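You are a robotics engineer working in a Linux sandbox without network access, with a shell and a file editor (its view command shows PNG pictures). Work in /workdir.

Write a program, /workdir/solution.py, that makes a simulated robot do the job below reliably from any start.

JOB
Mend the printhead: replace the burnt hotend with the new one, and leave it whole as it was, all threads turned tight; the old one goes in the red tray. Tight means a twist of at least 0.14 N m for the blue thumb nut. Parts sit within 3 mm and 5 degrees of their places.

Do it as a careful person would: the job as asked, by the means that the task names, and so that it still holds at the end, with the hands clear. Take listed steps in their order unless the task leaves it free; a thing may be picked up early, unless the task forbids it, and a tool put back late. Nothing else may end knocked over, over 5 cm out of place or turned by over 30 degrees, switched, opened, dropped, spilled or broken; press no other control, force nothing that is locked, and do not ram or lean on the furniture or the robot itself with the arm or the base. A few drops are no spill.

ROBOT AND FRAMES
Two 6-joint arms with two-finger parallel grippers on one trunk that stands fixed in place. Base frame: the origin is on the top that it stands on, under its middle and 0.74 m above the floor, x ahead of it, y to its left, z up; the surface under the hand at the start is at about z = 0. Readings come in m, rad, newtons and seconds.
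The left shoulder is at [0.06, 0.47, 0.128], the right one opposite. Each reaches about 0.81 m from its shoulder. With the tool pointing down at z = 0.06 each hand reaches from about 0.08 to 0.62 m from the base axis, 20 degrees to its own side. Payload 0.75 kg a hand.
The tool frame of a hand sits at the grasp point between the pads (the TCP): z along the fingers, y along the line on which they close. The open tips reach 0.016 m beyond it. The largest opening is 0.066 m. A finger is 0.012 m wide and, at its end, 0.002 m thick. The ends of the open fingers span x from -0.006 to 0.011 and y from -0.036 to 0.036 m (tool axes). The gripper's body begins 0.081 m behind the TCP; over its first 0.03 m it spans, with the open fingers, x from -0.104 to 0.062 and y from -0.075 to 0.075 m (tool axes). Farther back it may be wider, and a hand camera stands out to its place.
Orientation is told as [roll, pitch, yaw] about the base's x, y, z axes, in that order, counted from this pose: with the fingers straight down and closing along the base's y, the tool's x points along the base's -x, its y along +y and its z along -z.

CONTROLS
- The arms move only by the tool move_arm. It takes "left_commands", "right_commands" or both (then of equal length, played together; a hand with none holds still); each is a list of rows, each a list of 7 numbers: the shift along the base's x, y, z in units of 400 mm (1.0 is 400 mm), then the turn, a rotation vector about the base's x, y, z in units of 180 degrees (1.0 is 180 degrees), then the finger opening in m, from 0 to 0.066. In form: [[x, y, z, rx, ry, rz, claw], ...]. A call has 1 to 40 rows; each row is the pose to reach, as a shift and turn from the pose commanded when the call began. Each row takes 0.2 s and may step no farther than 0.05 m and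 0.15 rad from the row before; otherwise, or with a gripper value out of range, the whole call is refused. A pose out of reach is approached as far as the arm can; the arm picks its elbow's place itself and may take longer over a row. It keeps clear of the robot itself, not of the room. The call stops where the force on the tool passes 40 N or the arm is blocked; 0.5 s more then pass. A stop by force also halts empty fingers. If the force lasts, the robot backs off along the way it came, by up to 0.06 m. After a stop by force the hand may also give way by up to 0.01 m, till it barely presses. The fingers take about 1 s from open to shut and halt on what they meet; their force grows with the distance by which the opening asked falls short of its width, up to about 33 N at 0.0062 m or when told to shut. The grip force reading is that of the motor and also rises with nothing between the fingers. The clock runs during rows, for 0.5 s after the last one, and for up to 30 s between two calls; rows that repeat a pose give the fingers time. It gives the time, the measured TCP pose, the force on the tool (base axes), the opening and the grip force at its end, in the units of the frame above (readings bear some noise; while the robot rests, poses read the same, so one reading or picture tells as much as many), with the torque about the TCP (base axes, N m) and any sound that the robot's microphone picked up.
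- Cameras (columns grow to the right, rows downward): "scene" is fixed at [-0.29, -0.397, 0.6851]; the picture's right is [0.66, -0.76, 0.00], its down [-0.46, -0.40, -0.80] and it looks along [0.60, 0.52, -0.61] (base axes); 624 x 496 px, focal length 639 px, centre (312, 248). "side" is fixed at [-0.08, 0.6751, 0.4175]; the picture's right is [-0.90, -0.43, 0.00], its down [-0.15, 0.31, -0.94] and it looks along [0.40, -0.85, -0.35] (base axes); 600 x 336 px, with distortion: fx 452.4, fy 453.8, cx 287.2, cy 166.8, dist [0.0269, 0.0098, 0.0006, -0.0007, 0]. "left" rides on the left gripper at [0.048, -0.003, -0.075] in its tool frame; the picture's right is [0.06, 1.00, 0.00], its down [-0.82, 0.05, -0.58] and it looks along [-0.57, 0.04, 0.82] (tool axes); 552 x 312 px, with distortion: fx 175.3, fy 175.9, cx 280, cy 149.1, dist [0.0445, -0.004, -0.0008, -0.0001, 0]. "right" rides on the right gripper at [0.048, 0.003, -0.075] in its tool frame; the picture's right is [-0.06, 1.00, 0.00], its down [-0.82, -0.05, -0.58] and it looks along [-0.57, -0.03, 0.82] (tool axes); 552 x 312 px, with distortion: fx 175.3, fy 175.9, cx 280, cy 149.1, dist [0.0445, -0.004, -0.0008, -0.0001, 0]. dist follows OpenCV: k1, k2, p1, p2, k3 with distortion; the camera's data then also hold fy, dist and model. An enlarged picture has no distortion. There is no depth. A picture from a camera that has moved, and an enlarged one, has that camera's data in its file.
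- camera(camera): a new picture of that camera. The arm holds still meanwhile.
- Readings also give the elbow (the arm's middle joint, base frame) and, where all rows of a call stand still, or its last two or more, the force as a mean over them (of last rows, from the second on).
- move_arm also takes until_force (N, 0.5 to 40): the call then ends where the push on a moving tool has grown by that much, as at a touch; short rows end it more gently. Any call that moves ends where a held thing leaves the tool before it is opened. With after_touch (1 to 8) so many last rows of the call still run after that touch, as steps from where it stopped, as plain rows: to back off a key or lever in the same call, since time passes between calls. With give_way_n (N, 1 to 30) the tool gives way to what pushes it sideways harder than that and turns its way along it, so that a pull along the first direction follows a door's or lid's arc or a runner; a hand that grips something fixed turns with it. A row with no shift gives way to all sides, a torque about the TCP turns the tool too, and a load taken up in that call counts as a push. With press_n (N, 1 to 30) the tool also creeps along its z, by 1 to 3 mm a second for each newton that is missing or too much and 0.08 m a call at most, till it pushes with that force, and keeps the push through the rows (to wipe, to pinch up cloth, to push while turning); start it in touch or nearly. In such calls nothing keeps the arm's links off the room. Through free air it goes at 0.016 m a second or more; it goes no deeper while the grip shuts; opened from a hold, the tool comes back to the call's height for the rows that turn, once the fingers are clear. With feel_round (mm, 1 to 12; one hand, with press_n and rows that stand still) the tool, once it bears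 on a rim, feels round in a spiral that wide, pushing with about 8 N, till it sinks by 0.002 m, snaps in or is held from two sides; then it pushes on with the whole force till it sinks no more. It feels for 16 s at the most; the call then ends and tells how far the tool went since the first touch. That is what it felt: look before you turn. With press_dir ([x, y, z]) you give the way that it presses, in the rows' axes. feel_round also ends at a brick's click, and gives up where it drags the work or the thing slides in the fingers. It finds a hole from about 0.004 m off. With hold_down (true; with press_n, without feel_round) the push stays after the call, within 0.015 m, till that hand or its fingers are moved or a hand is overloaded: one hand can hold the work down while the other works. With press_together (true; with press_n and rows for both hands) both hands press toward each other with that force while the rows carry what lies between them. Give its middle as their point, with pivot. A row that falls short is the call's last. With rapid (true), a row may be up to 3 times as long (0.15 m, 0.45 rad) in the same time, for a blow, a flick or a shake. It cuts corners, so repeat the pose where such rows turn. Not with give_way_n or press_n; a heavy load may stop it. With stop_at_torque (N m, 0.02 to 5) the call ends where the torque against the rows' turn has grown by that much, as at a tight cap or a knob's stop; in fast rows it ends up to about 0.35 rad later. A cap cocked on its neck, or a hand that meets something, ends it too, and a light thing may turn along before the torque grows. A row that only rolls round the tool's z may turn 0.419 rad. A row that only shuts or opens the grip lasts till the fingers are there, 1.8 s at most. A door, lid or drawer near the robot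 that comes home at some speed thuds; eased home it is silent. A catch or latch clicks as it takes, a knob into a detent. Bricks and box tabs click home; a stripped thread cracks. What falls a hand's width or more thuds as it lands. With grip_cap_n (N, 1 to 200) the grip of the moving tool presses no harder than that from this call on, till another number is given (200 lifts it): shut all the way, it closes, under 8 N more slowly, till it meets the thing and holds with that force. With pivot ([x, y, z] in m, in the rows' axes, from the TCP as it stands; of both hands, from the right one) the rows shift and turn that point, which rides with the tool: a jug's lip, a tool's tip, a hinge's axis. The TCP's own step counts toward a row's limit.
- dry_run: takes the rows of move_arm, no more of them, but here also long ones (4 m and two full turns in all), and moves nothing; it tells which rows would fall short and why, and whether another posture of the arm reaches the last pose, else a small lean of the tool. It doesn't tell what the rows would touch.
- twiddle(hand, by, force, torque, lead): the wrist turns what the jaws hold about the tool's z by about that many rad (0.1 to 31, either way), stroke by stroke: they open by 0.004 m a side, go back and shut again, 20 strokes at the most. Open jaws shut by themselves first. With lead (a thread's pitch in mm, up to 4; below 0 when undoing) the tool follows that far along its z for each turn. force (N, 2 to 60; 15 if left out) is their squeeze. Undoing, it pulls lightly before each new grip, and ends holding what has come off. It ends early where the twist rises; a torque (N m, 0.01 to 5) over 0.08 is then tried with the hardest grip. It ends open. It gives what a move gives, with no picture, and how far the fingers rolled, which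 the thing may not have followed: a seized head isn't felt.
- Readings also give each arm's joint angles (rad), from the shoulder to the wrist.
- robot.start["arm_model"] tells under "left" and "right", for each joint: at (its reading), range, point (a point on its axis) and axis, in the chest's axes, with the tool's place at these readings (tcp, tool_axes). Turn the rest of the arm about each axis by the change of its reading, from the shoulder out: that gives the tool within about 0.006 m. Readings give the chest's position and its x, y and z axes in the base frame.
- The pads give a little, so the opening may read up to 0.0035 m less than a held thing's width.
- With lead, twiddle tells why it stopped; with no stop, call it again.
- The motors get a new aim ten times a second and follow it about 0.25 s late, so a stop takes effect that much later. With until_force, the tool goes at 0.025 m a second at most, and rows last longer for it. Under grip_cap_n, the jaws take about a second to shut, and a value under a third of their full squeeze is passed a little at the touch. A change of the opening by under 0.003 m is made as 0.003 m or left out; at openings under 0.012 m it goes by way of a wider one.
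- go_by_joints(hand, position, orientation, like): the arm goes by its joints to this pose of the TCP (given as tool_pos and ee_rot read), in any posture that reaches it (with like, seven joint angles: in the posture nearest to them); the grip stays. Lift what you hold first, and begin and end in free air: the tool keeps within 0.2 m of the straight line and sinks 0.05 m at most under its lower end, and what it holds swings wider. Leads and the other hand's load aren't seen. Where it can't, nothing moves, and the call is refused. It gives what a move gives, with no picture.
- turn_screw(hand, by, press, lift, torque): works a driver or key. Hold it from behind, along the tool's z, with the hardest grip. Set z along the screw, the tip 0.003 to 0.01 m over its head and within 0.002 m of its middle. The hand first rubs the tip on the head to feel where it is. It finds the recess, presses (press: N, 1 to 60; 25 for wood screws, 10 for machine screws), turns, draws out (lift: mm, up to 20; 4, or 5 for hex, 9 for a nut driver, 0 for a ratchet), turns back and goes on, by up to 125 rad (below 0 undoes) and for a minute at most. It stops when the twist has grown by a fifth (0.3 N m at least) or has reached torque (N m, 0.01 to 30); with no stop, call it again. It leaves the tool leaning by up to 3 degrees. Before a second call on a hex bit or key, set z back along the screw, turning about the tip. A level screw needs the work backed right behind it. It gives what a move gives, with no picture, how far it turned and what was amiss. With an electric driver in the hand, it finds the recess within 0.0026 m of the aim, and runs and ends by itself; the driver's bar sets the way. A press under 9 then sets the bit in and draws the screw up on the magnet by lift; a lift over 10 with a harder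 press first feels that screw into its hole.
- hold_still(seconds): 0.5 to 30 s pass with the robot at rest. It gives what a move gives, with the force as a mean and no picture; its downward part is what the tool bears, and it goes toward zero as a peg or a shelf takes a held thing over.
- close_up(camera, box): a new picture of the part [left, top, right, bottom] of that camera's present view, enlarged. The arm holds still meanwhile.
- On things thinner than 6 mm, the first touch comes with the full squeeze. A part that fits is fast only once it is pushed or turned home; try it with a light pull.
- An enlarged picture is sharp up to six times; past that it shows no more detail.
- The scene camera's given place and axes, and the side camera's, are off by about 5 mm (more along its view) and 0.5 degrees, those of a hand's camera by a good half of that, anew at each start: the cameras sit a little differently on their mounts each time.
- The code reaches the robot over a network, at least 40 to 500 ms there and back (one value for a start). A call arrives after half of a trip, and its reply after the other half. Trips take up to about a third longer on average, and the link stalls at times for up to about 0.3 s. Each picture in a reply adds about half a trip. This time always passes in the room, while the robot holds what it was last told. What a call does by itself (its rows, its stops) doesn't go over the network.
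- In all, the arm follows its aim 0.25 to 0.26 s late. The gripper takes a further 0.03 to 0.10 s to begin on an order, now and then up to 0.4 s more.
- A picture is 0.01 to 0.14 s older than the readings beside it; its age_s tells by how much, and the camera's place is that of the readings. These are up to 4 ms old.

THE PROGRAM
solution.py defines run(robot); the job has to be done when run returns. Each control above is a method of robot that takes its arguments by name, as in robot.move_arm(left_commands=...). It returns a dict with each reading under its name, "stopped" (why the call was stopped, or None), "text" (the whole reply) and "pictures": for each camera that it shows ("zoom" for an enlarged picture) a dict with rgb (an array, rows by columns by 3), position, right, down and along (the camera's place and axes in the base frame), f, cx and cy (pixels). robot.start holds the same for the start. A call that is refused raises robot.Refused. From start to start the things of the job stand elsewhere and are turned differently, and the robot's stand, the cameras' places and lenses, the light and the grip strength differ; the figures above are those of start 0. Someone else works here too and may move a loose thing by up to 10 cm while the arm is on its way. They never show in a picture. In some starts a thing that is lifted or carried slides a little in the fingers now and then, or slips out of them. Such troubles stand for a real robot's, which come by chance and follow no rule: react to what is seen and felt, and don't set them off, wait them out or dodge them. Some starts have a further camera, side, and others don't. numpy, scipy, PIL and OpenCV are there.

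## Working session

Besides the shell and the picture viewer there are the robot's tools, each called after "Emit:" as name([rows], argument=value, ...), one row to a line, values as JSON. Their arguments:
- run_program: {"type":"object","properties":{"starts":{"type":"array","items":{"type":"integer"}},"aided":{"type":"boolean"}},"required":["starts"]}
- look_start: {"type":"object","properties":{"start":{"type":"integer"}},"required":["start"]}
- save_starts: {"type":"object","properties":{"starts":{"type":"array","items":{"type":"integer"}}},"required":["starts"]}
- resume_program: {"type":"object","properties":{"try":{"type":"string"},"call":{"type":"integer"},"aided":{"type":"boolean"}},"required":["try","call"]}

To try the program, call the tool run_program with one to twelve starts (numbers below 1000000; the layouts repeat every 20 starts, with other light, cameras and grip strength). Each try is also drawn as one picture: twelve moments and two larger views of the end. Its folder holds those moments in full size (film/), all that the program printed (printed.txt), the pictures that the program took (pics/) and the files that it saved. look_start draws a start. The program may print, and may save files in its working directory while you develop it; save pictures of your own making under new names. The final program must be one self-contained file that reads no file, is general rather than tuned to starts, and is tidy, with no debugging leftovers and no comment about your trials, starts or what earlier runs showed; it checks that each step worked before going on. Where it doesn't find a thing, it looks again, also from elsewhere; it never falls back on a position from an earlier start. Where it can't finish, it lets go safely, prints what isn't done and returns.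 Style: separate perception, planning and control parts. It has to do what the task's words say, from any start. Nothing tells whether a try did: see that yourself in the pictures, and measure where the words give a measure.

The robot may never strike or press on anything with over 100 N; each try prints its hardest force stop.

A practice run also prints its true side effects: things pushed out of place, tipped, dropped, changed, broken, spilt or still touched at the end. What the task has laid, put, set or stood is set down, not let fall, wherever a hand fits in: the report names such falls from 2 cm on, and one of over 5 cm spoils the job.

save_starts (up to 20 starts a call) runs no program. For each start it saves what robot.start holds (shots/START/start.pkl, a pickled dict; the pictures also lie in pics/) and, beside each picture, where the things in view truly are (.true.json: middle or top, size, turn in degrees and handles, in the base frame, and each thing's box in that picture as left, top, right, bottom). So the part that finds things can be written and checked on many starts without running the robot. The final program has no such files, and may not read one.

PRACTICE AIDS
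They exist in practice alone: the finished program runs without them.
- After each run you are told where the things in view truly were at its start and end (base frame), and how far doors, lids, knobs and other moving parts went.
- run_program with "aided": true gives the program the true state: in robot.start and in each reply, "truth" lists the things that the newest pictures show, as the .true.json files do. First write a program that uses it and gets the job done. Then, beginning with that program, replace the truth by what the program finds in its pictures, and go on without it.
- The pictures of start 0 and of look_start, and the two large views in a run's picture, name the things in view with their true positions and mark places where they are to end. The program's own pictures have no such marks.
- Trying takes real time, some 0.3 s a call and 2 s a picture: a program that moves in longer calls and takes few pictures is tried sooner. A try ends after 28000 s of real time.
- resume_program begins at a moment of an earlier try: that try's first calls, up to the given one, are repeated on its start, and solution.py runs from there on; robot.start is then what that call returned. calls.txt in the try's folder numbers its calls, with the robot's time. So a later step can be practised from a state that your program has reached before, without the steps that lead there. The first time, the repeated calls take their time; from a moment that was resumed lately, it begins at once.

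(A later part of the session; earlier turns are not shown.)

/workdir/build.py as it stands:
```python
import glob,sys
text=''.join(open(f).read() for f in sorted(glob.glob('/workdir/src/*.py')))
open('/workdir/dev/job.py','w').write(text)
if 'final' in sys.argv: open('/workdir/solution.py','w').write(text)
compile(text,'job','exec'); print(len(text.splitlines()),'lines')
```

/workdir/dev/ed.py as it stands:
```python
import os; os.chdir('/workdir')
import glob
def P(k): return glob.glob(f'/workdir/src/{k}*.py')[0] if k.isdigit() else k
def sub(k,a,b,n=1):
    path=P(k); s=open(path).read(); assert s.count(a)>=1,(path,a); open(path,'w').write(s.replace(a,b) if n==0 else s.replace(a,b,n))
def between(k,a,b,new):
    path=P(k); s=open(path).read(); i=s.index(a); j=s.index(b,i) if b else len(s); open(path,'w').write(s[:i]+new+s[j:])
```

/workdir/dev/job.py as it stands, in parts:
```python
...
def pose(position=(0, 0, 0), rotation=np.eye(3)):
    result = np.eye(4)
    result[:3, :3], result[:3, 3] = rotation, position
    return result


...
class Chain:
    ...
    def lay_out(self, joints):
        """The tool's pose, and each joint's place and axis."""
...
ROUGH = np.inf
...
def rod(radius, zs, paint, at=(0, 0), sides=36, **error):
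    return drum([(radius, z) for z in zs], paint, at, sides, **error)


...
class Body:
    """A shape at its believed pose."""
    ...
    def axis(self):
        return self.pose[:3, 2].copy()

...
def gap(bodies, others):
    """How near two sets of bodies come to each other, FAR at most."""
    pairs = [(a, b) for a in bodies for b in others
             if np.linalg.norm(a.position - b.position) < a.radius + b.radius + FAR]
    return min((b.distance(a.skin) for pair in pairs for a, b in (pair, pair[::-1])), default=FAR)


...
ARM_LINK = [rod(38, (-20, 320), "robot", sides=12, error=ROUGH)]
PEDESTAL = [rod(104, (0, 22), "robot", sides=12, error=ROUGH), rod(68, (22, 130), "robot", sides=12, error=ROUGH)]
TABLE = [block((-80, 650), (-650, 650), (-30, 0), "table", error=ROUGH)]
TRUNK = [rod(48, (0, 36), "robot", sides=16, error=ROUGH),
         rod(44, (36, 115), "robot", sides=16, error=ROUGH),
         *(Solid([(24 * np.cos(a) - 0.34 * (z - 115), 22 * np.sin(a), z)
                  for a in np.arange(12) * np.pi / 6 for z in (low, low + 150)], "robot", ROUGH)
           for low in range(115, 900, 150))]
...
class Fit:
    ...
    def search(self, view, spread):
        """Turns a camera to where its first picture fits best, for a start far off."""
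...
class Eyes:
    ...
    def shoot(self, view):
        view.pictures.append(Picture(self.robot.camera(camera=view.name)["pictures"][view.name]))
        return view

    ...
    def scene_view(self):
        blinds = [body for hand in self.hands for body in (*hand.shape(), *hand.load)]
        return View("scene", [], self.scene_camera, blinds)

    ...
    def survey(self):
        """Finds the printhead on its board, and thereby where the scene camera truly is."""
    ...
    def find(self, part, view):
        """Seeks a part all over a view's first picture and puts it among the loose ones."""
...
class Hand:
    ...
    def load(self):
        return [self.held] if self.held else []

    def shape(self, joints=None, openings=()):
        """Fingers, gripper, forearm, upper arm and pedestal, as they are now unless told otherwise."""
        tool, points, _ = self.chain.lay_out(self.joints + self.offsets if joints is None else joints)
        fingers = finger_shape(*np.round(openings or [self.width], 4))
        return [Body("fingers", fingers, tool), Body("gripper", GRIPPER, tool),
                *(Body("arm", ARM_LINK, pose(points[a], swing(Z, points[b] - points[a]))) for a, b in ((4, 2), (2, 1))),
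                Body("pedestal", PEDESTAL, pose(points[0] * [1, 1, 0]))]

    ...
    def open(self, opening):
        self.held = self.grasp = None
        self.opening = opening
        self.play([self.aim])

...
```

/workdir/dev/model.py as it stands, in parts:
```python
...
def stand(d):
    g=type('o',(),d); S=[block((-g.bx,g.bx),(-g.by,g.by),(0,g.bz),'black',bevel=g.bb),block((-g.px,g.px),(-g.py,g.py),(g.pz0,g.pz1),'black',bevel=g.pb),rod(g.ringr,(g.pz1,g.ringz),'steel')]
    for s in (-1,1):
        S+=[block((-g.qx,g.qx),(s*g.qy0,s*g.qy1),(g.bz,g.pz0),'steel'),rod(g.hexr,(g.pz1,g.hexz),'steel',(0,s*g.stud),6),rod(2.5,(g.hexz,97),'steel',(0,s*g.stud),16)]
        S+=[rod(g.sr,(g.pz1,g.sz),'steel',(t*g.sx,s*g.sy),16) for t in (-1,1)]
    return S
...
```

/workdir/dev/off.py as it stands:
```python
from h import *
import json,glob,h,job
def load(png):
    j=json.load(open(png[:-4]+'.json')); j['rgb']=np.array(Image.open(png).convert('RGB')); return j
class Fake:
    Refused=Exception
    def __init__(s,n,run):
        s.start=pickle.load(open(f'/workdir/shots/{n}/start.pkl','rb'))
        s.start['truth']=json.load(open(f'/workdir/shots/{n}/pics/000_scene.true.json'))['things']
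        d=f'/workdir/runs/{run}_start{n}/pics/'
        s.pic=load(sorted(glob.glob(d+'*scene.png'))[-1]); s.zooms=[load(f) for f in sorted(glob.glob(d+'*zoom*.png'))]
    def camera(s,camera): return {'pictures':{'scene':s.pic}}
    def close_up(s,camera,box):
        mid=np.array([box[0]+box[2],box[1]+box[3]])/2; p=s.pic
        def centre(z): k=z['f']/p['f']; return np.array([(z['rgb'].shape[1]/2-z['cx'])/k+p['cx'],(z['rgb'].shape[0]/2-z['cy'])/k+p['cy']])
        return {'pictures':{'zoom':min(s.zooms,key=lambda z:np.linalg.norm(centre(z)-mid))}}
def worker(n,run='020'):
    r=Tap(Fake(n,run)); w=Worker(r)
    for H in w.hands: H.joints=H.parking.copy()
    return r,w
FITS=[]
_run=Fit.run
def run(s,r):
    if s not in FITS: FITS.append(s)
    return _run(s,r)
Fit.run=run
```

```bash
cd /workdir; cat src/50_bench.py; cat dev/t34.py; cat solution.py; cat dev/t30.py; cat dev/t13.py
```

```text
# ======================================================================================
# Perception, part 2: what is believed about the bench, and looks that renew it
# ======================================================================================

class Trouble(Exception):
    """Something is not as it was expected."""


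IN_BRACKETS = slack(0.5, 0.5, 0, 0)
RESTING = slack(3, 6, 0, 0)
LEANING = slack(3, 6, 1.5, 2.5)
PROPPED = slack(3, 6, 2, 12)
BUILT_IN = slack(0.7, 1, 2, 0.7)
IN_HAND = slack(1.5, 4)
SLIDING = slack(0.3, 3, 2.5)
FIXED_CAMERA = slack(0.4, 0.04)
SEATED = 1.5 * MM


def lattice(reach, step):
    """Level shifts on a square grid."""
    across = np.arange(-reach, reach + step / 2, step)
    return np.array([(x, y, 0) for x in across for y in across])


class Bench:
    """The bodies in the room, starting from the printhead whole on its board."""

    def __init__(self, frame):
        self.table = Body("table", TABLE, pose())
        self.board = Body("board", BOARD, frame)
        self.stand = Body("printhead", STAND, frame)
        self.leaflet = Body("leaflet", LEAFLET_ROOM, frame)
        self.trunk = Body("trunk", TRUNK, pose())
        self.cover = Part("fan cover", COVER, frame @ COVER_SEAT)
        self.burnt = Part("burnt hotend", BURNT_HOTEND, frame @ HOTEND_SEAT)
        self.nuts = [Part("thumb nut", NUT, frame @ seat) for seat in NUT_SEATS]
        self.tray = Part("tray", TRAY, frame)
        self.new = Part("new hotend", NEW_HOTEND, frame)
        self.parts = [self.tray, self.cover, self.new, self.burnt, *self.nuts]
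        self.built_in = [self.burnt, self.cover, *self.nuts]
        self.loose, self.tight = [], []

    @property
    def kit(self):
        return [self.board, self.stand, *self.built_in]

    @property
    def bodies(self):
        return [self.table, self.trunk, self.leaflet, *self.kit, *self.loose]

    def remove(self, part):
        for group in (self.built_in, self.loose, self.tight):
            if part in group:
                group.remove(part)

    def seats(self, part):
        """The places in the printhead that are meant for a part and that no other part takes."""
        seats = [self.stand.pose @ seat for seat in part.kind.seats]
        rivals = [other for other in self.built_in if other is not part and other.kind.seats is part.kind.seats]
        return [seat for seat in seats if all(np.linalg.norm(rival.position - seat[:3, 3]) > 0.02 for rival in rivals)]

    def rise(self, part):
        """How far a part is above its seat."""
        return part.position[2] - (self.stand.pose @ part.kind.seats[0])[2, 3]

    def off_centre(self, part):
        """How far a part is beside the axis of its nearest seat."""
        return min(np.linalg.norm((part.position - seat[:3, 3])[:2]) for seat in self.seats(part))

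    def seated(self, part):
        return part in self.built_in and self.rise(part) < SEATED

    def in_tray(self, part):
        inside = np.abs(carry(inverse(self.tray.pose), part.position)) < TRAY_INSIDE
        return part in self.loose and self.tray in self.loose and inside.all()

    def height_under(self, points):
        above = np.r_[points[:, :2].mean(axis=0), 100.0]
        rays = (points - above) / np.linalg.norm(points - above, axis=1, keepdims=True)
        return above[2] + rays[:, 2] * cast([self.table, *self.kit, *self.loose], above, rays)[0]

    def grounds(self, eye, ray, lift):
        """The points of surfaces over which a ray passes at the height lift."""
        heights = np.arange(0, 0.12, 2 * MM)
        points = eye + ray * ((heights + lift - eye[2]) / ray[2])[:, None]
        points[:, 2] = self.height_under(points)
        return points[np.abs(points[:, 2] - heights) < 1.01 * MM]


class Eyes:
    """The cameras. Each look corrects the bench, and the belief in where the hand is."""

    def __init__(self, robot, hands):
        self.robot, self.hands = robot, hands
        self.lenses = {name: Picture(data) for name, data in robot.start["pictures"].items()}
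        self.scene_camera = self.lenses["scene"].read_pose
        self.bench = None

    def shoot(self, view):
        view.pictures.append(Picture(self.robot.camera(camera=view.name)["pictures"][view.name]))
        return view

    def enlarge(self, view, point, radius):
        """Adds a close-up of the ball of that radius round the point."""
        lens = self.lenses[view.name]
        middle, depth = lens.project(view.pose, point)
        height = np.clip(lens.focal[1] * radius / depth, lens.size[1] / 12, lens.size[1] / 2 - 1)
        half = height * lens.size / lens.size[1]
        middle = np.clip(middle, half, lens.size - half)
        box = [int(value) for value in np.r_[middle - half, middle + half]]
        view.pictures.append(Picture(self.robot.close_up(camera=view.name, box=box)["pictures"]["zoom"]))
        return view

    def scene_view(self):
        blinds = [body for hand in self.hands for body in (*hand.shape(), *hand.load)]
        return View("scene", [], self.scene_camera, blinds)

    def hand_view(self, hand):
        return View(hand.side, [], hand.tool @ hand.mount, [*hand.partner.shape(), hand.shape()[0]])

    def survey(self):
        """Finds the printhead on its board, and thereby where the scene camera truly is."""
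        view = self.shoot(self.scene_view())
        for frame in self._guess_benches(view):
            bench = Bench(frame)
            seen = View("scene", view.pictures[:1], view.pose, [*view.blinds, bench.trunk])
            fit = Fit([seen], [bench.table, *bench.kit], {seen: slack(5, 0.6), bench.board: slack(20, 8, 0, 0)},
                      {bench.board: [*bench.kit, bench.leaflet]}).run([0.02, 0.012, 0.006, 0.003])
            if fit.confirms([bench.board], share=0.4):
                self.enlarge(seen, bench.cover.position - Z * 0.03, 0.08)
                fit.free[bench.stand], fit.riders[bench.stand] = IN_BRACKETS, bench.built_in
                if fit.run([0.004, 0.002]).confirms([bench.stand], share=0.45):
                    self.bench, self.scene_camera = bench, seen.pose
                    return bench
        raise Trouble("the printhead is not in sight")

    def resurvey(self):
        """Follows the board and the printhead, in case they were pushed."""
        bench = self.bench
        view = self.enlarge(self.shoot(self.scene_view()), bench.stand.position + Z * 0.04, 0.09)
        Fit([view], bench.bodies, {bench.board: slack(3, 1, 0, 0), bench.stand: slack(3, 3, 0.3, 0.5)},
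            {bench.stand: bench.built_in}).run([0.012, 0.006, 0.003, 0.002])

    @staticmethod
    def _guess_benches(view):
        """Likely frames of the stand under each orange patch, the best first."""
        evidence = Evidence(view, [Body("table", TABLE, pose()), Body("trunk", TRUNK, pose())])
        shifts, guesses = lattice(0.02, 0.004), []
        for ray in evidence.patches("orange", 5, 0.06):
            top = view.position + ray * (BOARD_THICKNESS + COVER_SEAT[2, 3] + 0.01 - view.position[2]) / ray[2]
            for yaw in np.arange(0, 360, 10) * DEG:
                bench = Bench(pose((*top[:2], BOARD_THICKNESS), turn(Z * yaw)))
                ratings = (evidence.rate(bench.kit, top - Z * 0.04, 0.08, shifts)
                           + 0.2 * evidence.rate([bench.table, *bench.kit], top - Z * 0.04, 0.25, shifts))
                guesses.append((ratings.max(), shifted(bench.board.pose, shifts[ratings.argmax()])))
        return [frame for _, frame in sorted(guesses, key=lambda guess: -guess[0])[:8]]

    def _match(self, part, guesses, leeway, views, scene, reaches=(0.004, 0.0025, 0.0015)):
        """Fits the part alone, from each guess, to views whose places are known; tells the best."""
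        others = [body for body in scene if body is not part]
        views = [View(view.name, view.pictures, view.pose, [*view.blinds, *others]) for view in views]
        matches = []
        for guess in guesses:
            body = part.at(guess)
            fit = Fit(views, [body], {body: leeway}).run(reaches)
            matches.append(Match(*fit.support([body]), body.pose))
        return max(matches, key=lambda match: match.merit)

    def still_there(self, part):
        """False if the scene camera should see a part where it is believed, and does not."""
        view = self.enlarge(self.scene_view(), part.position, part.radius)
        leeway = BUILT_IN if part in self.bench.built_in else RESTING
        match = self._match(part, [part.pose], leeway, [view], self.bench.bodies, (0.005, 0.002))
        if match.holds():
            part.pose = match.pose
        return match.holds() or match.total < 20

    def find_seated(self, part):
        """Seeks a part at its seats and above them, and if so puts it among the built-in ones."""
        for seat in self.bench.seats(part):
            view = self.enlarge(self.scene_view(), seat[:3, 3], part.radius + 0.01)
            guesses = [shifted(seat, Z * rise * MM) for rise in (0, 4, 8)]
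            match = self._match(part, guesses, BUILT_IN, [view], self.bench.bodies)
            if match.holds(0.68):
                part.pose = match.pose
                self.bench.built_in.append(part)
                return True
        return False

    def find(self, part, view):
        """Seeks a part all over a view's first picture and puts it among the loose ones."""
        evidence = Evidence(view, self.bench.bodies)
        groups = [self._guess_poses(part, evidence, ray) for ray in evidence.patches(part.kind.paint, 10, part.radius)]
        for guesses in sorted(filter(None, groups), key=lambda group: -group[0][0])[:4]:
            frames = [frame for _, frame in guesses]
            close = self.enlarge(View(view.name, [], view.pose, view.blinds), frames[0][:3, 3], 1.5 * part.radius)
            for leeway, share in ((RESTING, 0.5), (PROPPED, 0.6)):
                match = self._match(part, frames, leeway, [close], self.bench.bodies, (0.008, 0.004, 0.002))
                if match.holds(share):
                    part.pose = match.pose
                    self.bench.loose.append(part)
                    return True
        return False

    def _guess_poses(self, part, evidence, ray):
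        """The likeliest poses of a part that shows in this ray, with their ratings."""
        shifts, guesses = lattice(0.8 * part.radius, 0.08 * part.radius), []
        for rest in part.kind.rests:
            lift = part.resting(rest, np.zeros(3))[2, 3]
            yaws = [0] if part.kind.spins == ROUND and rest is not LYING else np.arange(0, 360, 15) * DEG
            found = []
            for ground, yaw in itertools.product(self.bench.grounds(evidence.view.position, ray, lift), yaws):
                frame = pose(ground + Z * lift, turn(Z * yaw) @ rest)
                ratings = evidence.rate([part.at(frame)], frame[:3, 3], part.radius, shifts, part.kind.paint)
                found.append((ratings.max(), shifted(frame, shifts[ratings.argmax()])))
            guesses += sorted(found, key=lambda guess: -guess[0])[:3]
        return sorted((guess for guess in guesses if guess[0] > 0), key=lambda guess: -guess[0])

    def calibrate(self, hand):
        """Finds where the camera sits on the hand, from its picture of the fingertips."""
        view = self.enlarge(self.hand_view(hand), carry(hand.tool, Z * FINGERTIP / 2), 0.026)
        fingers = view.blinds.pop()
        ground = Body("ground", [block((-900, 900), (-900, 900), (100, 110), "board", error=ROUGH)], hand.tool)
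        fit = Fit([view], [fingers, ground], {view: slack(3, 0.3)}).run([0.008, 0.004, 0.002, 0.001])
        if not fit.confirms([fingers], share=0.6):
            raise Trouble("the hand's camera does not show its fingertips")
        hand.mount, hand.calibrated = inverse(hand.tool) @ view.pose, True

    def look(self, hand, part=None, leeway=IN_HAND):
        """Measures where the hand is, and a part that may be off by the leeway.

        Raises Trouble if the bench or the part does not show where it was believed.
        """
        bench, near, far = self.bench, self.shoot(self.hand_view(hand)), self.scene_view()
        fingers = near.blinds.pop()
        far.blinds = [*hand.partner.shape(), *hand.shape()[1:]]
        before = {body: body.pose for body in (*bench.bodies, fingers, *hand.load)}
        shift, tilt = hand.doubt()
        fit = Fit([near], before, {near: slack(shift, tilt)}, {near: [fingers, *hand.load], bench.stand: bench.built_in})
        if part in bench.loose:
            fit.free[part] = leeway
        if tilt > 1.2:
            fit.search(near, tilt * 2.3 * DEG).run([0.012])
        fit.run([0.006])
        if part:
            self.enlarge(near, part.position, part.radius + 0.012)
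            fit.views.append(self.enlarge(far, part.position, 0.05))
            if part is hand.held:
                seen_twice = len(Outline(far, far.pictures[0], [part], set(before) - {part})) > 15
                leeway = leeway if seen_twice else SLIDING
                part.pose = self._find_in_fingers(hand, fit.views, before, leeway)
            elif part in bench.loose:
                part.pose = self._right_way_round(part, fit.views, before)
            fit.free.update({far: FIXED_CAMERA, bench.stand: IN_BRACKETS, part: leeway})
        fit.run([0.004, 0.0025, 0.0015])
        good, total = fit.support(bench.bodies, near)
        if good < 0.3 * total - 10:
            for body, frame in before.items():
                body.pose = frame
            hand.seen_at = None
            raise Trouble("the bench does not look as expected")
        seen = part is None or fit.confirms([part])
        hand.correct(near.pose @ inverse(hand.mount), part is hand.held and seen)
        if not seen:
            part.pose = before[part]
            raise Trouble(f"the {part.name} is not where it was expected")

    def _right_way_round(self, part, views, scene):
        kept, turned = (self._match(part, [guess], RESTING, views, scene) for guess in (part.pose, part.end_for_end()))
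        return turned.pose if turned.merit > kept.merit + 5 else part.pose

    def _find_in_fingers(self, hand, views, scene, leeway):
        """The pose of a held part, which may have slid down between the pads or swung round them."""
        part, closing, pads = hand.held, hand.tool[:3, 1], carry(hand.tool, PADS)
        slides = [unit(closing * closing[2] - Z) * depth * MM for depth in (0, 5, 10)]
        best = self._match(part, [shifted(part.pose, slide) for slide in slides], leeway, views, scene)
        if not best.holds(0.55):
            guesses = [shifted(turned_about(part.pose, pads, closing * angle), slide)
                       for angle in np.arange(-90, 91, 15) * DEG for slide in slides]
            best = self._match(part, [best.pose, *guesses], slack(4, 10), views, scene, (0.007, 0.004, 0.0025, 0.0015))
        return best.pose
import pickle,re,numpy as np,collections
np.set_printoptions(precision=2,suppress=True,linewidth=170)
D=pickle.load(open('../runs/029_start13/dry.pkl','rb'))
print(D[0][-1][:500]); C=collections.Counter()
bad=[]
for side,T,q,g,d,n,r in D:
    m=re.search(rf'row {n}\b[^\n]*',r)
    C[bool(m)]+=1
    if m: bad.append((d,side,q,np.array(g)*1000,(T[:3,3]*1000).round(),m.group(0)[:90]))
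print(C)
for b in sorted(bad,key=lambda b:b[0])[:40]: print(f'{b[0]:.3f}',*b[1:])
import sys; sys.path.insert(0,'/workdir/dev')
from h import *
def main(robot):
    t=Tap(robot); w=Worker(t); rng=np.random.default_rng(0); out=[]
    for H in w.hands: H.jump(H.chain.forward(H.parking))
    trunk=Body('t',TRUNK,pose())
    while len(out)<260:
        H=w.hands[len(out)%2]
        p=X*rng.uniform(-.02,.2)+H.outward*rng.uniform(.03,.36)+Z*rng.uniform(.008,.04)
        R=turn(turn(Z*rng.uniform(0,7))@X*rng.uniform(0,60)*DEG)@turn(Z*rng.uniform(0,7))@FINGERS_DOWN
        T=pose(p,R)
        if Planner.strain(H,T,1)==np.inf: continue
        q=H.chain.posture(T); f,gr,fo,up,ped=H.shape(q,(0.04,)); pts=H.chain.lay_out(q)[1]
        gaps=[gap([f,gr,fo],[ped]),gap([f,gr,fo],[trunk]),gap([f,gr],[up])]
        if min(gaps[:2])<0.004: continue
        start=H.chain.forward(H.aim); path=H.chain.sweep(H.aim,H.chain.posture(shifted(T,Z*.12)))
        tools=[H.chain.forward(a) for a in path[len(path)//6::max(len(path)//6,1)]]+[shifted(T,Z*.12),shifted(T,Z*.06),T]
        rows=[[*map(float,s[:3]/.4),*map(float,s[3:]/np.pi),0.04] for s in (step_between(start,x) for x in tools)]
        try: r=t.dry_run(**{H.side+'_commands':rows})['text']
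        except Exception as e: r='EXC '+str(e)
        out.append((H.side,T,q,gaps,np.linalg.norm(pts[4]-pts[1]),len(rows),r))
    pickle.dump(out,open('dry.pkl','wb'))
run=guarded(main)
"""planner test: t30.py first last [rand]"""
from t13 import *
import t13
from multiprocessing import Pool
def move(w,part,pl,pitches=PITCHES,grace=0):
    P,b=w.planner,w.bench; T=P.transfer(part,part.pose,pl,pitches,grace=grace)
    if T.hand is None: return None
    H=T.hand; H.joints=H.parking.copy(); H.width=T.opening
    P.route(H,shifted(T.tool,Z*.045)); H.joints=H.chain.posture(T.tool); H.take(part); b.remove(part); H.width=T.width
    fr=P.place_for_load(H,pl)
    if fr is None: raise Trouble('nostance')
    c=fr@inverse(H.grasp); P.route(H,shifted(c,Z*.03)); H.joints=H.parking.copy(); H.held=None; part.pose=fr; b.loose.append(part)
    POSES.append((H.side,T.tool)); POSES.append((H.side,c))
    return f'{H.side[0]}{T.cost:.1f}'
POSES=[]
def one(k):
    t13.YAW0=-90; w=bench(k%20); b,P=w.bench,w.planner; out=[]; rng=np.random.default_rng(k); t0=time.time(); POSES.clear()
    try:
        def jog(part):
            home=part.position
            for _ in range(200):
                g=home+turn(Z*rng.uniform(0,7))@X*rng.uniform(.03,.1); b.remove(part); g[2]=b.height_under(g[None])[0]
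                fr=part.resting(turn(Z*rng.uniform(0,7))@LYING,g); o=[x for x in b.bodies if x not in (b.board,b.table)]+[Body('f',[*BOARD[1:],*BOARD_EDGES],b.board.pose)]
                if g[2]<.013 and g[0]>.03 and gap([part.at(fr)],o)>.004: part.pose=fr; break
            b.loose.append(part)
        if k>=20: jog(b.new)
        out.append('N@'+str((carry(inverse(b.stand.pose),b.new.position)/MM).round().astype(int)[:2].tolist())+f' y{np.degrees(np.arctan2(*b.new.axis[1::-1])):.0f}')
        for nut in b.nuts: r=move(w,nut,P.free_places(nut,[UPRIGHT]),[0]); out+=['NUT FAIL'] if r is None else []
        out.append('C:'+str(move(w,b.cover,P.free_places(b.cover,[UPRIGHT,turn(Z*90*DEG)]))))
        out.append('B:'+str(move(w,b.burnt,P.tray_places(b.burnt))))
        goal=[(0,s) for s in b.seats(b.new)]
        for _ in range(4):
            r=move(w,b.new,goal)
            if r: break
            pl=P.stopovers(b.new,LYING,goal); s=move(w,b.new,pl) or move(w,b.new,pl,grace=1); out.append(f'S:{s}')
            if not s: break
        out.append(f'N:{r}')
        b.remove(b.new); b.built_in.append(b.new)
        r=move(w,b.cover,[(0,s) for s in b.seats(b.cover)]); b.remove(b.cover); b.built_in.append(b.cover); out+=['COVER BACK FAIL']*(r is None)
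        for nut in b.nuts: r=move(w,nut,[(0,s) for s in b.seats(nut)],[0]); b.remove(nut); b.built_in.append(nut); out+=['NUT BACK FAIL']*(r is None)
    except Trouble as e: out.append('FAIL '+str(e))
    return f"{k} {' '.join(out)} {time.time()-t0:.0f}s",list(POSES)
if __name__=='__main__':
    allp=[]
    with Pool(2) as Q:
        for r,p in Q.imap(one,range(int(sys.argv[1]),int(sys.argv[2]))): print(r,flush=True); allp+=p
    pickle.dump(allp,open(f'/tmp/poses_{sys.argv[1]}.pkl','wb'))
from off import *
# planner check on all 20 layouts from the truth
def bench(n):
    r,w=worker(1); T=json.load(open(f'/workdir/shots/{n}/pics/000_scene.true.json'))['things']
    for c in ('side','left','right'):
        try: T+=json.load(open(f'/workdir/shots/{n}/pics/000_{c}.true.json'))['things']
        except Exception: pass
    d={t['name']:t for t in T}
    b=w.bench=w.eyes.bench=Bench(pose([*d['printhead']['centre'][:2],0.012]))
    tray=[t for k,t in d.items() if 'tray' in k][0]
    b.tray.pose=pose([*tray['centre'][:2],0.012]); h=d['new hotend']
    b.new.pose=pose(h['centre'],turn(Z*(h['yaw']+YAW0)*DEG)@LYING); b.loose=[b.tray,b.new]
    cam=pickle.load(open(f'/workdir/shots/{n}/start.pkl','rb'))['pictures']['scene']['position']
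    w.planner=Planner(b,w.hands,np.array(cam)); return w
YAW0=0
if __name__=='__main__':
  for n in (1,2,3,6,13,19):
    r,w=worker(n); b=w.bench=w.eyes.survey(); v=w.eyes.shoot(w.eyes.scene_view())
    ok=[w.eyes.find(p,v) for p in (b.tray,b.new)]
    t=[t for t in r.start['truth'] if t['name']=='new hotend'][0]
    print(n,ok,b.new.position/MM,np.degrees(np.arctan2(*b.new.axis[1::-1])).round(),t['centre'],t['yaw'])
```

```bash
cd /workdir/dev; cat > t35.py <<'E'
import pickle,re,numpy as np,collections
from off import *
import job
np.set_printoptions(precision=2,suppress=True,linewidth=170)
D=pickle.load(open('../runs/029_start13/dry.pkl','rb'))
r,w=worker(13); H={h.side:h for h in w.hands}
job.FAR=0.12
rows=[]
for side,T,q,g,d,n,r in D:
    m=re.search(rf'row {n}\b[^\n]*',r); h=H[side]
    f,gr,fo,up,ped=h.shape(q,(0.04,)); pts=h.chain.lay_out(q)[1]
    gs=[gap([x],[ped])*1000 for x in (f,gr,fo)]+[gap([f,gr,fo],[Body('t',TRUNK,pose())])*1000]
    short=re.search(r'(\d+\.?\d*) ?m',m.group(0)) if m else None
    rows.append((min(gs[:3]),bool(m),side[0],np.round(gs),round(d,3),round(q[2],2),(T[:3,3]*1000).round(),m.group(0)[:70] if m else ''))
print('by pedestal gap')
for x in sorted(rows,key=lambda x:x[0])[:60]: print(*x[1:])
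print('others bad')
for x in sorted(rows,key=lambda x:x[0])[60:]:
    if x[1]: print(*x[1:])
print('by fold')
for x in sorted(rows,key=lambda x:x[4])[:22]: print(*x[1:])
E
python3 t35.py | cut -c1-170
```

```text
by pedestal gap
True l [  6.   8.  71. 120.] 0.195 2.68 [102. 325.  25.] row 9 (row 9: the arm would meet the robot's body; short by 0.061 m an
True l [ 25.   7.  55. 120.] 0.179 2.74 [ -2. 305.  33.] row 8 (row 8: the arm would meet the robot's body; short by 0.04 m and
True r [ 18.   7.  76. 120.] 0.196 2.68 [ 133. -338.   38.] row 8 (row 8: the arm would meet the robot's body; short by 0.051 m an
True l [  8.  32. 120. 120.] 0.247 2.5 [119. 349.  34.] row 9 (row 9: the arm would meet the robot's body; short by 0.05 m and
True l [  8.  28. 120. 120.] 0.243 2.51 [ 35. 349.  29.] row 13 (row 13: the arm would meet the robot's body; short by 0.053 m 
False l [ 10.  28. 120. 120.] 0.238 2.53 [107. 338.   9.] 
True r [ 28.  10.  36. 120.] 0.136 2.89 [  63. -306.    9.] row 10 (row 10: the arm would meet the robot's body; short by 0.029 m 
False l [ 38.  11.  13. 120.] 0.116 2.95 [187. 252.  12.] 
False r [ 42.  11. 120. 120.] 0.23 2.56 [ 119. -322.   23.] 
True r [ 21.  11.  48. 120.] 0.159 2.81 [ 167. -323.   10.] row 9 (row 9: the arm would meet the robot's body; short by 0.051 m an
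True l [ 30.  11.  52. 120.] 0.168 2.78 [103. 285.  31.] row 10 (row 10: the arm would meet the robot's body; short by 0.031 m 
True l [ 34.  12.  24. 120.] 0.128 2.91 [ 41. 244.  19.] row 13 (row 13: the arm would meet the robot's body; short by 0.04 m a
True l [ 21.  13.  52. 120.] 0.165 2.79 [137. 309.  30.] row 8 (row 8: the arm would meet the robot's body; short by 0.042 m an
False r [ 19.  13.  88. 120.] 0.224 2.58 [ 123. -303.   10.] 
True r [ 27.  14.  60. 120.] 0.184 2.72 [ 174. -298.   29.] row 10 (row 10: the arm would meet the robot's body; short by 0.034 m 
True r [ 66.  14.  85. 120.] 0.223 2.58 [  30. -259.   30.] row 9 (row 9: the arm would meet the robot's body; short by 0.036 m an
True r [ 14.  53. 120. 120.] 0.277 2.39 [  88. -331.   36.] row 11 (row 11: the arm would meet the robot's body; short by 0.041 m 
False r [ 30.  15.  83. 120.] 0.22 2.59 [ 193. -344.   19.] 
False l [ 32.  15.  75. 120.] 0.19 2.7 [ 97. 298.  40.] 
False r [ 43.  15.  28. 120.] 0.131 2.9 [ 164. -280.   30.] 
True l [ 19.  15.  80. 120.] 0.203 2.65 [110. 327.  30.] row 8 (row 8: the arm would meet the robot's body; short by 0.036 m an
True r [ 29.  16.  34. 120.] 0.146 2.85 [ 163. -282.   16.] row 9 (row 9: joint 6 at its end (1 is at the shoulder); short by 0.05
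False r [ 87.  16.  44. 107.] 0.16 2.8 [ 111. -164.   18.] 
False r [ 67.  16. 120. 120.] 0.231 2.56 [ 196. -317.   39.] 
False r [ 31.  16.  40. 120.] 0.154 2.82 [ 139. -278.   20.] 
False r [ 31.  18.  69. 120.] 0.187 2.71 [ 148. -307.   19.] 
False l [ 22.  18.  78. 120.] 0.202 2.66 [117. 343.  28.] 
True r [ 18.  19.  66. 120.] 0.187 2.71 [ 116. -317.   10.] row 9 (row 9: the arm would meet the robot's body; short by 0.044 m an
False r [ 18.  27. 120. 120.] 0.235 2.54 [ 140. -342.   25.] 
True r [ 75.  19.  79. 120.] 0.205 2.65 [ 184. -267.   10.] row 9 (row 9: the arm would meet the robot's body; short by 0.015 m an
False r [ 61.  19.  77. 120.] 0.2 2.67 [ 136. -265.   29.] 
True l [ 24.  20.  42. 120.] 0.144 2.86 [ 81. 288.  31.] row 12 (row 12: the arm would meet the robot's body; short by 0.019 m 
True l [ 32.  21.  43. 120.] 0.154 2.82 [128. 268.  39.] row 9 (row 9: the arm would meet the robot's body; short by 0.01 m and
False r [ 21.  44. 120. 120.] 0.266 2.43 [  87. -324.   38.] 
True l [ 40.  21.  52. 120.] 0.171 2.77 [199. 288.  24.] row 8 (row 8: the arm would meet the robot's body; short by 0.031 m an
False l [ 31.  21.  56. 120.] 0.169 2.77 [145. 294.  12.] 
True r [ 23.  33. 120. 120.] 0.235 2.54 [ 153. -349.   33.] row 10 (row 10: the arm would meet the robot's body; short by 0.056 m 
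True r [ 25.  23.  72. 120.] 0.207 2.64 [ 196. -347.    8.] row 8 (row 8: the arm would meet the robot's body; short by 0.035 m an
False l [ 42.  24.  65. 120.] 0.191 2.7 [177. 314.  25.] 
False l [ 45.  24.  73. 120.] 0.184 2.72 [148. 329.  40.] 
False l [ 24.  42. 120. 120.] 0.258 2.46 [160. 346.  16.] 
False r [ 78.  25.  84. 120.] 0.211 2.63 [ 168. -254.   25.] 
False r [ 26.  30.  93. 120.] 0.229 2.56 [ 152. -360.   17.] 
False r [ 33.  27.  79. 120.] 0.205 2.65 [ 169. -334.   23.] 
True r [ 43.  27.  45. 120.] 0.152 2.83 [ 187. -321.   24.] row 8 (row 8: the arm would meet the robot's body; short by 0.014 m an
False l [ 56.  29. 120. 120.] 0.249 2.49 [197. 349.  34.] 
False r [ 34.  29.  79. 120.] 0.207 2.64 [ 124. -296.   11.] 
False l [ 36.  29. 120. 120.] 0.235 2.54 [122. 318.  37.] 
False r [120.  31. 105. 120.] 0.238 2.53 [  52. -188.    9.] 
False l [ 47.  33.  56. 120.] 0.169 2.77 [109. 256.  24.] 
False l [ 44.  33.  80. 120.] 0.209 2.63 [200. 321.  13.] 
False l [ 51.  35.  72. 120.] 0.197 2.68 [  4. 216.  14.] 
False r [120.  36.  52.  76.] 0.167 2.78 [  83. -149.   25.] 
False r [ 39.  36.  80. 120.] 0.208 2.64 [ 134. -320.   27.] 
False l [ 63.  36. 120. 120.] 0.274 2.4 [ 98. 297.  16.] 
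False r [ 37.  58. 120. 120.] 0.29 2.34 [ 170. -343.   29.] 
False r [ 66.  37.  75. 120.] 0.2 2.67 [ 107. -229.   39.] 
False r [ 55.  38.  66. 120.] 0.18 2.74 [ 190. -295.   22.] 
False l [ 39.  38. 120. 120.] 0.24 2.52 [148. 309.  29.] 
False r [ 39.  72. 120. 120.] 0.309 2.27 [  72. -296.   36.] 
others bad
by fold
False l [ 38.  11.  13. 120.] 0.116 2.95 [187. 252.  12.] 
True l [ 34.  12.  24. 120.] 0.128 2.91 [ 41. 244.  19.] row 13 (row 13: the arm would meet the robot's body; short by 0.04 m a
False r [ 43.  15.  28. 120.] 0.131 2.9 [ 164. -280.   30.] 
True r [ 28.  10.  36. 120.] 0.136 2.89 [  63. -306.    9.] row 10 (row 10: the arm would meet the robot's body; short by 0.029 m 
True l [ 24.  20.  42. 120.] 0.144 2.86 [ 81. 288.  31.] row 12 (row 12: the arm would meet the robot's body; short by 0.019 m 
True r [ 29.  16.  34. 120.] 0.146 2.85 [ 163. -282.   16.] row 9 (row 9: joint 6 at its end (1 is at the shoulder); short by 0.05
True r [ 43.  27.  45. 120.] 0.152 2.83 [ 187. -321.   24.] row 8 (row 8: the arm would meet the robot's body; short by 0.014 m an
False r [ 31.  16.  40. 120.] 0.154 2.82 [ 139. -278.   20.] 
True l [ 32.  21.  43. 120.] 0.154 2.82 [128. 268.  39.] row 9 (row 9: the arm would meet the robot's body; short by 0.01 m and
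True r [ 21.  11.  48. 120.] 0.159 2.81 [ 167. -323.   10.] row 9 (row 9: the arm would meet the robot's body; short by 0.051 m an
False r [ 87.  16.  44. 107.] 0.16 2.8 [ 111. -164.   18.] 
True l [ 21.  13.  52. 120.] 0.165 2.79 [137. 309.  30.] row 8 (row 8: the arm would meet the robot's body; short by 0.042 m an
False r [120.  36.  52.  76.] 0.167 2.78 [  83. -149.   25.] 
True l [ 30.  11.  52. 120.] 0.168 2.78 [103. 285.  31.] row 10 (row 10: the arm would meet the robot's body; short by 0.031 m 
False l [ 31.  21.  56. 120.] 0.169 2.77 [145. 294.  12.] 
False l [ 47.  33.  56. 120.] 0.169 2.77 [109. 256.  24.] 
True l [ 40.  21.  52. 120.] 0.171 2.77 [199. 288.  24.] row 8 (row 8: the arm would meet the robot's body; short by 0.031 m an
True l [ 25.   7.  55. 120.] 0.179 2.74 [ -2. 305.  33.] row 8 (row 8: the arm would meet the robot's body; short by 0.04 m and
False r [ 61.  47.  59. 120.] 0.18 2.74 [ 156. -247.   24.] 
False r [ 55.  38.  66. 120.] 0.18 2.74 [ 190. -295.   22.] 
True r [ 27.  14.  60. 120.] 0.184 2.72 [ 174. -298.   29.] row 10 (row 10: the arm would meet the robot's body; short by 0.034 m 
False r [120.  51.  61. 120.] 0.184 2.72 [ 186. -158.   13.] 
```

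```bash
cd /workdir/dev; pkill -f t30.py; cat /tmp/t30.txt | tail -5; python3 - <<'E'
from ed import *
sub('30','PEDESTAL = [rod(104, (0, 22), "robot", sides=12, error=ROUGH), rod(68, (22, 130), "robot", sides=12, error=ROUGH)]',
 'PEDESTAL = [rod(114, (0, 30), "robot", sides=12, error=ROUGH), rod(78, (30, 150), "robot", sides=12, error=ROUGH)]')
E
cd ..; python3 build.py; cd dev; python3 t35.py | cut -c1-120 | awk '/^True/' | tail -12;  export OMP_NUM_THREADS=1 OPENBLAS_NUM_THREADS=1; timeout 500 python3 t30.py 11 15
```

```text
23 N@[-44, 103] y52 C:r4.0 B:r5.1 N:l5.9 28s
24 N@[-129, 79] y-132 C:l3.2 B:r4.9 S:l14.7 N:l5.3 51s
25 N@[54, 179] y49 C:l3.6 B:r5.7 N:l7.1 31s
26 N@[-21, 113] y-140 C:l3.1 B:r5.4 S:l15.3 N:l5.6 52s
27 N@[28, -113] y118 C:l2.3 B:r5.3 S:r16.2 N:r5.1 54s
1934 lines
True l [ 24.   2.  12. 120.] 0.128 2.91 [ 41. 244.  19.] row 13 (row 13: the arm would meet the robot's body; short by 0
True r [ 18.   3.  21. 120.] 0.136 2.89 [  63. -306.    9.] row 10 (row 10: the arm would meet the robot's body; short b
True l [ 16.  13.  26. 120.] 0.144 2.86 [ 81. 288.  31.] row 12 (row 12: the arm would meet the robot's body; short by 0
True r [ 20.   8.  23. 120.] 0.146 2.85 [ 163. -282.   16.] row 9 (row 9: joint 6 at its end (1 is at the shoulder); sho
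True r [ 34.  18.  29. 120.] 0.152 2.83 [ 187. -321.   24.] row 8 (row 8: the arm would meet the robot's body; short by 
True l [ 24.  12.  26. 120.] 0.154 2.82 [128. 268.  39.] row 9 (row 9: the arm would meet the robot's body; short by 0.0
True r [ 11.   1.  37. 120.] 0.159 2.81 [ 167. -323.   10.] row 9 (row 9: the arm would meet the robot's body; short by 
True l [ 12.   4.  36. 120.] 0.165 2.79 [137. 309.  30.] row 8 (row 8: the arm would meet the robot's body; short by 0.0
True l [ 19.   4.  40. 120.] 0.168 2.78 [103. 285.  31.] row 10 (row 10: the arm would meet the robot's body; short by 0
True l [ 32.  12.  42. 120.] 0.171 2.77 [199. 288.  24.] row 8 (row 8: the arm would meet the robot's body; short by 0.0
True l [ 17.  -2.  45. 120.] 0.179 2.74 [ -2. 305.  33.] row 8 (row 8: the arm would meet the robot's body; short by 0.0
True r [ 19.   7.  49. 120.] 0.184 2.72 [ 174. -298.   29.] row 10 (row 10: the arm would meet the robot's body; short b
11 N@[-159, 8] y-1 C:l2.7 B:r5.2 N:l5.8 26s
12 N@[-137, 173] y-6 C:l2.4 B:r5.5 N:l7.8 27s
13 N@[-207, 211] y-100 C:l2.4 B:r6.0 S:l37.2 S:l15.6 N:l5.5 77s
14 N@[-57, 186] y50 C:l4.0 B:r4.9 S:l16.7 N:l6.0 52s
```

```bash
cd /workdir/dev; export OMP_NUM_THREADS=1 OPENBLAS_NUM_THREADS=1; cat off.py; cat > t36.py <<'E'
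"""survey + find regression on saved starts"""
from off import *
from multiprocessing import Pool
def one(n):
    t0=time.time(); r,w=worker(n)
    try: b=w.bench=w.eyes.survey()
    except Trouble as e: return f'{n} {e}'
    v=w.eyes.shoot(w.eyes.scene_view()); ok=[w.eyes.find(p,v) for p in (b.tray,b.new)]
    T={t['name']:t for t in r.start['truth']}; t=T.get('new hotend'); p=T['printhead']
    e=(b.new.position-t['centre'])/MM if t else None
    return f"{n} {ok} stand {((b.stand.position-p['centre'])/MM)[:2].round(1)} new {None if e is None else e.round(1)} yaw {(np.degrees(np.arctan2(*b.new.axis[1::-1]))-(t['yaw'] if t else 0)+90+180)%360-180:.0f} {time.time()-t0:.0f}s"
if __name__=='__main__':
    with Pool(2) as P:
        for r in P.imap(one,[int(a) for a in sys.argv[1:]] or range(20)): print(r,flush=True)
E
timeout 570 python3 t36.py
```

```text
from h import *
import json,glob,h,job
def load(png):
    j=json.load(open(png[:-4]+'.json')); j['rgb']=np.array(Image.open(png).convert('RGB')); return j
class Fake:
    Refused=Exception
    def __init__(s,n,run):
        s.start=pickle.load(open(f'/workdir/shots/{n}/start.pkl','rb'))
        s.start['truth']=json.load(open(f'/workdir/shots/{n}/pics/000_scene.true.json'))['things']
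        d=f'/workdir/runs/{run}_start{n}/pics/'
        s.pic=load(sorted(glob.glob(d+'*scene.png'))[-1]); s.zooms=[load(f) for f in sorted(glob.glob(d+'*zoom*.png'))]
    def camera(s,camera): return {'pictures':{'scene':s.pic}}
    def close_up(s,camera,box):
        mid=np.array([box[0]+box[2],box[1]+box[3]])/2; p=s.pic
        def centre(z): k=z['f']/p['f']; return np.array([(z['rgb'].shape[1]/2-z['cx'])/k+p['cx'],(z['rgb'].shape[0]/2-z['cy'])/k+p['cy']])
        return {'pictures':{'zoom':min(s.zooms,key=lambda z:np.linalg.norm(centre(z)-mid))}}
def worker(n,run='020'):
    r=Tap(Fake(n,run)); w=Worker(r)
    for H in w.hands: H.joints=H.parking.copy()
    return r,w
FITS=[]
_run=Fit.run
def run(s,r):
    if s not in FITS: FITS.append(s)
    return _run(s,r)
Fit.run=runmultiprocessing.pool.RemoteTraceback: 
"""
Traceback (most recent call last):
  File "/workdir/dev/t36.py", line 5, in one
    t0=time.time(); r,w=worker(n)
                        ~~~~~~^^^
  File "/workdir/dev/off.py", line 18, in worker
    r=Tap(Fake(n,run)); w=Worker(r)
          ~~~~^^^^^^^
  File "/workdir/dev/off.py", line 11, in __init__
    s.pic=load(sorted(glob.glob(d+'*scene.png'))[-1]); s.zooms=[load(f) for f in sorted(glob.glob(d+'*zoom*.png'))]
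               ~~~~~~~~~~~~~~~~~~~~~~~~~~~~~~~~~^^^^
IndexError: list index out of range
"""

The above exception was the direct cause of the following exception:

Traceback (most recent call last):
  File "/workdir/dev/t36.py", line 14, in <module>
    for r in P.imap(one,[int(a) for a in sys.argv[1:]] or range(20)): print(r,flush=True)
             ~~~~~~^^^^^^^^^^^^^^^^^^^^^^^^^^^^^^^^^^^^^^^^^^^^^^^^^
IndexError: list index out of range
```

```bash
cd /workdir/dev; export OMP_NUM_THREADS=1 OPENBLAS_NUM_THREADS=1; ls ../runs | grep ^020; timeout 570 python3 t36.py $(ls ../runs | grep ^020_start | sed 's/.*start//' | grep -E '^[0-9]+$'); cat h.py
```

```text
020_start1
020_start13
020_start19
020_start2
020_start3
020_start6
1 [True, True] stand [ 7.9 -0.7] new [ 8.  -0.8 -0.1] yaw -1 9s
13 [True, True] stand [5.3 1. ] new [ 7.3 11.3 -0.1] yaw -1 7s
19 [True, True] stand [ -1.9 -10.4] new [ -1.7 -10.   -0.1] yaw 179 8s
2 [True, True] stand [ -4.1 -10.2] new [-3.5 -9.5 -2.1] yaw -3 7s
3 [True, True] stand [ 3.  -1.1] new [ 3.3 -1.2 -0.1] yaw -2 7s
6 [True, True] stand [ 0.5 -1.3] new [ 0.4  0.4 -2.1] yaw 3 7s
import sys,pickle,time,os,zlib; sys.path.insert(0,'/workdir/dev'); sys.path.insert(0,'/workdir')
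import job; from job import *
from PIL import Image
np.set_printoptions(precision=1,suppress=True,linewidth=170)
CUR=None
def current(): return CUR
class Tap:
    def __init__(s,robot,start=None,n=0):
        global CUR; CUR=s
        s.r=robot; s.start=start or robot.start; s.Refused=robot.Refused; s.log=[]; s.pics=[]; s.n=n; s.truth={}; s.clock=0; s.note(robot.start)
    def __reduce__(s): return (current,())
    def note(s,r):
        if r.get('truth'):
            s.lasttruth=r['truth']
            for t in r['truth']: s.truth[t['name']]=t
        s.clock=r.get('clock',s.clock)
    def __getattr__(s,n):
        f=getattr(s.r,n)
        def g(**k):
            s.n+=1; r=f(**k); s.note(r)
            s.pics=s.pics[-2:]+[{k:{**v,'rgb':cv2.imencode('.png',v['rgb'])[1]} for k,v in r['pictures'].items()}] if r.get('pictures') else s.pics
            if r.get('sound'): log('SOUND',r['sound'])
            s.log.append((s.n,n,k,{a:b for a,b in r.items() if a!='pictures'})); return r
        return g
    def save(s): pickle.dump(s.log,open('log.pkl','wb')); pickle.dump(s.start,open('start.pkl','wb'))
    def checkpoint(s,name,state):
        pickle.dump((s.start,s.n,pickle.dumps(state)),open(f'cp_{name}.pkl','wb'))
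def restore(robot,path):
    start,n,blob=pickle.load(open(path,'rb')); t=Tap(robot,start,n); return t,pickle.loads(blob)
def log(*a):
    with open('log.txt','a') as f: print(f'{CUR.n:4d} {CUR.clock:5.0f}',*a,file=f)
def drawn(fit,p,gamma=0.7):
    im=np.clip((p.rgb/255.)**gamma*255,0,255).astype(np.uint8)
    for o in fit.outlines:
        if o.picture is p:
            gaps,_=o.misfit(); uv,_=p.project(o.view.pose,o.points())
            for q,g in zip(uv,o.on_edge()): cv2.circle(im,(int(round(q[0])),int(round(q[1]))),1,(0,255,0) if g else (255,0,255),-1)
    return im
def sheet(fit,path):
    ims=[drawn(fit,p) for v in fit.views for p in v.pictures]
    ims=[cv2.resize(i,(i.shape[1]*312//i.shape[0],312),interpolation=cv2.INTER_AREA) for i in ims]
    Image.fromarray(np.hstack(ims)).save(path,quality=88)
def err(a,b):
    s=step_between(a,b); return f'{s[:3]/MM} {s[3:]/DEG}'
def rel(bench,T):
    R=inverse(bench.stand.pose)@T; return f'{R[:3,3]/MM} z{R[:3,2]*57.3}'
def true_rel(name,near=None):
    P=np.array(CUR.start_stand) if 'start_stand' in CUR.__dict__ else None
    ts=[t for t in getattr(CUR,'__dict__').get('lasttruth',[]) if name.split()[-1] in t['name'] and name.split()[0] in t['name']]
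    st=CUR.truth.get('printhead')
    if not ts or not st: return ''
    c=[(np.array(t['centre'])-[*st['centre'][:2],0.012])/MM for t in ts]
    k=int(np.argmin([np.linalg.norm(x-near) for x in c]))
    return f"T{c[k].round().astype(int)} y{ts[k]['yaw']:.0f} t{ts[k]['tilt']:.0f}"
_look=Eyes.look; _run=Fit.run; LAST=[None]
def frun(self,r):
    if len(self.bodies)>2: LAST[0]=self
    return _run(self,r)
Fit.run=frun
def look(self,hand,part=None,leeway=IN_HAND):
    before=hand.tool; t0=time.process_time(); LAST[0]=None; CUR.pics=[]
    blob=pickle.dumps((self.bench,self.hands,self.scene_camera,hand,part,leeway)) if 'runs' in os.getcwd() else None
    try: _look(self,hand,part,leeway)
    finally:
        if blob: os.makedirs('looks',exist_ok=True); pickle.dump((zlib.compress(blob),CUR.pics,CUR.lasttruth if 'lasttruth' in CUR.__dict__ else None),open(f'looks/{CUR.n:04d}.pkl','wb'))
        f=LAST[0]; b=self.bench; p=part
        if f:
            sheet(f,f'm{CUR.n:04d}.jpg')
            msg=f'look {hand.side[0]} bench {f.support([b.board,b.stand],f.views[0])} corr {np.linalg.norm((hand.tool-before)[:3,3])/MM:.1f}'
            if p: msg+=f' | {p.name} {[f.support([p],v) for v in f.views]} at {rel(b,p.pose)} {true_rel(p.name,(p.position-b.stand.position)/MM)} tool {carry(inverse(hand.tool),p.position)/MM}'
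            log(msg,f'w{hand.width/MM:.1f} cpu {time.process_time()-t0:.1f}')
Eyes.look=look
def traced(cls,name,show=lambda *a,**k:''):
    f=getattr(cls,name)
    def g(self,*a,**k):
        t0=time.process_time(); r=f(self,*a,**k); log(f'<{name}>',show(r,*a),f'cpu {time.process_time()-t0:.1f}'); return r
    setattr(cls,name,g)
def tool_text(T): return f'lean {angle_between(T[:3,2],-Z)/DEG:.0f} wrist az {np.degrees(np.arctan2(-T[1,2],-T[0,2])):.0f} cam {"up" if T[2,0]>0 else "down"}'
if 'runs' in os.getcwd():
    traced(Eyes,'find',lambda r,p,v:f'{p.name} {v.name} {r} {p.position/MM} {p.axis*57.3}')
    traced(Eyes,'find_seated',lambda r,p:f'{p.name} {r}')
    _st=Eyes.still_there
    def st(self,p):
        r=_st(self,p)
        if not r: log('<gone>',p.name)
        return r
    Eyes.still_there=st
    _pick=Worker.reach_for
    def rf(self,hand,part,tool,opening): log('<reach>',hand.side,part.name,tool_text(tool),f'open {opening/MM:.0f}'); return _pick(self,hand,part,tool,opening)
    Worker.reach_for=rf
    _wind=Worker.wind
    def wd(hand,step):
        n=CUR.n; r=_wind(hand,step); s=hand.side
        log('<wind>',step,f'fr {np.mean(hand.idle_torques):.2f}',' '.join(f"{x[3][s+'_torque'][2]*100:.0f}" for x in CUR.log if x[0]>n),f'-> {r:.2f}'); return r
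    Worker.wind=staticmethod(wd)
    for _n in ('put_aside','scrap','build_in','screw_on'):
        def mk(_n,f=getattr(Worker,_n)):
            def g(self,part):
                CUR.checkpoint(f'{CUR.n}',self); log('==',_n,part.name); return f(self,part)
            return g
        setattr(Worker,_n,mk(_n))
    _ti=Trouble.__init__
    def ti(self,*a): log('TROUBLE',*a); _ti(self,*a)
    Trouble.__init__=ti
def whole(robot,cp=None,most=None):
    """the job, from its start or from a checkpoint"""
    if most: job.MOST_STEPS=most
    if robot.start['clock']>0:
        import glob
        mine=lambda r:(round(r['clock'],1),tuple(np.round(r['left_tool_pos'],3)),tuple(np.round(r['right_tool_pos'],3)))
        for f in sorted(glob.glob('/workdir/runs/*/log.pkl'))[::-1]:
            d=os.path.dirname(f); ns={int(c.split('cp_')[-1][:-4]) for c in glob.glob(d+'/cp_[0-9]*.pkl')}
            hits=[x[0] for x in (pickle.load(open(f,'rb')) if ns else []) if x[0] in ns and 'clock' in x[3] and abs(x[3]['clock']-robot.start['clock'])<0.6 and np.allclose(x[3]['left_tool_pos'],robot.start['left_tool_pos'],atol=.002) and np.allclose(x[3]['right_tool_pos'],robot.start['right_tool_pos'],atol=.002)]
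            if hits: cp=f'{d}/cp_{hits[0]}.pkl'; break
        assert cp,'no checkpoint'
    if cp is None: traced(Worker,'recover'); return job.run(Tap(robot))
    t,w=restore(robot,cp); traced(Worker,'recover'); job.Worker=lambda r:w; w.planner.failed=getattr(w.planner,'failed',[]); w.bench.table.solids,w.bench.table.pose=TABLE,pose()
    b=w.bench; b.board.solids,b.stand.solids=BOARD,STAND
    for p,k in zip(b.parts,(TRAY,COVER,NEW_HOTEND,BURNT_HOTEND,NUT,NUT)): p.kind,p.solids=k,k.solids
    job.run(t)
def guarded(main):
    def run(robot):
        import traceback
        try: main(robot)
        except Exception: log(traceback.format_exc()); print(traceback.format_exc()[-300:])
        finally: CUR.save()
    return run
```

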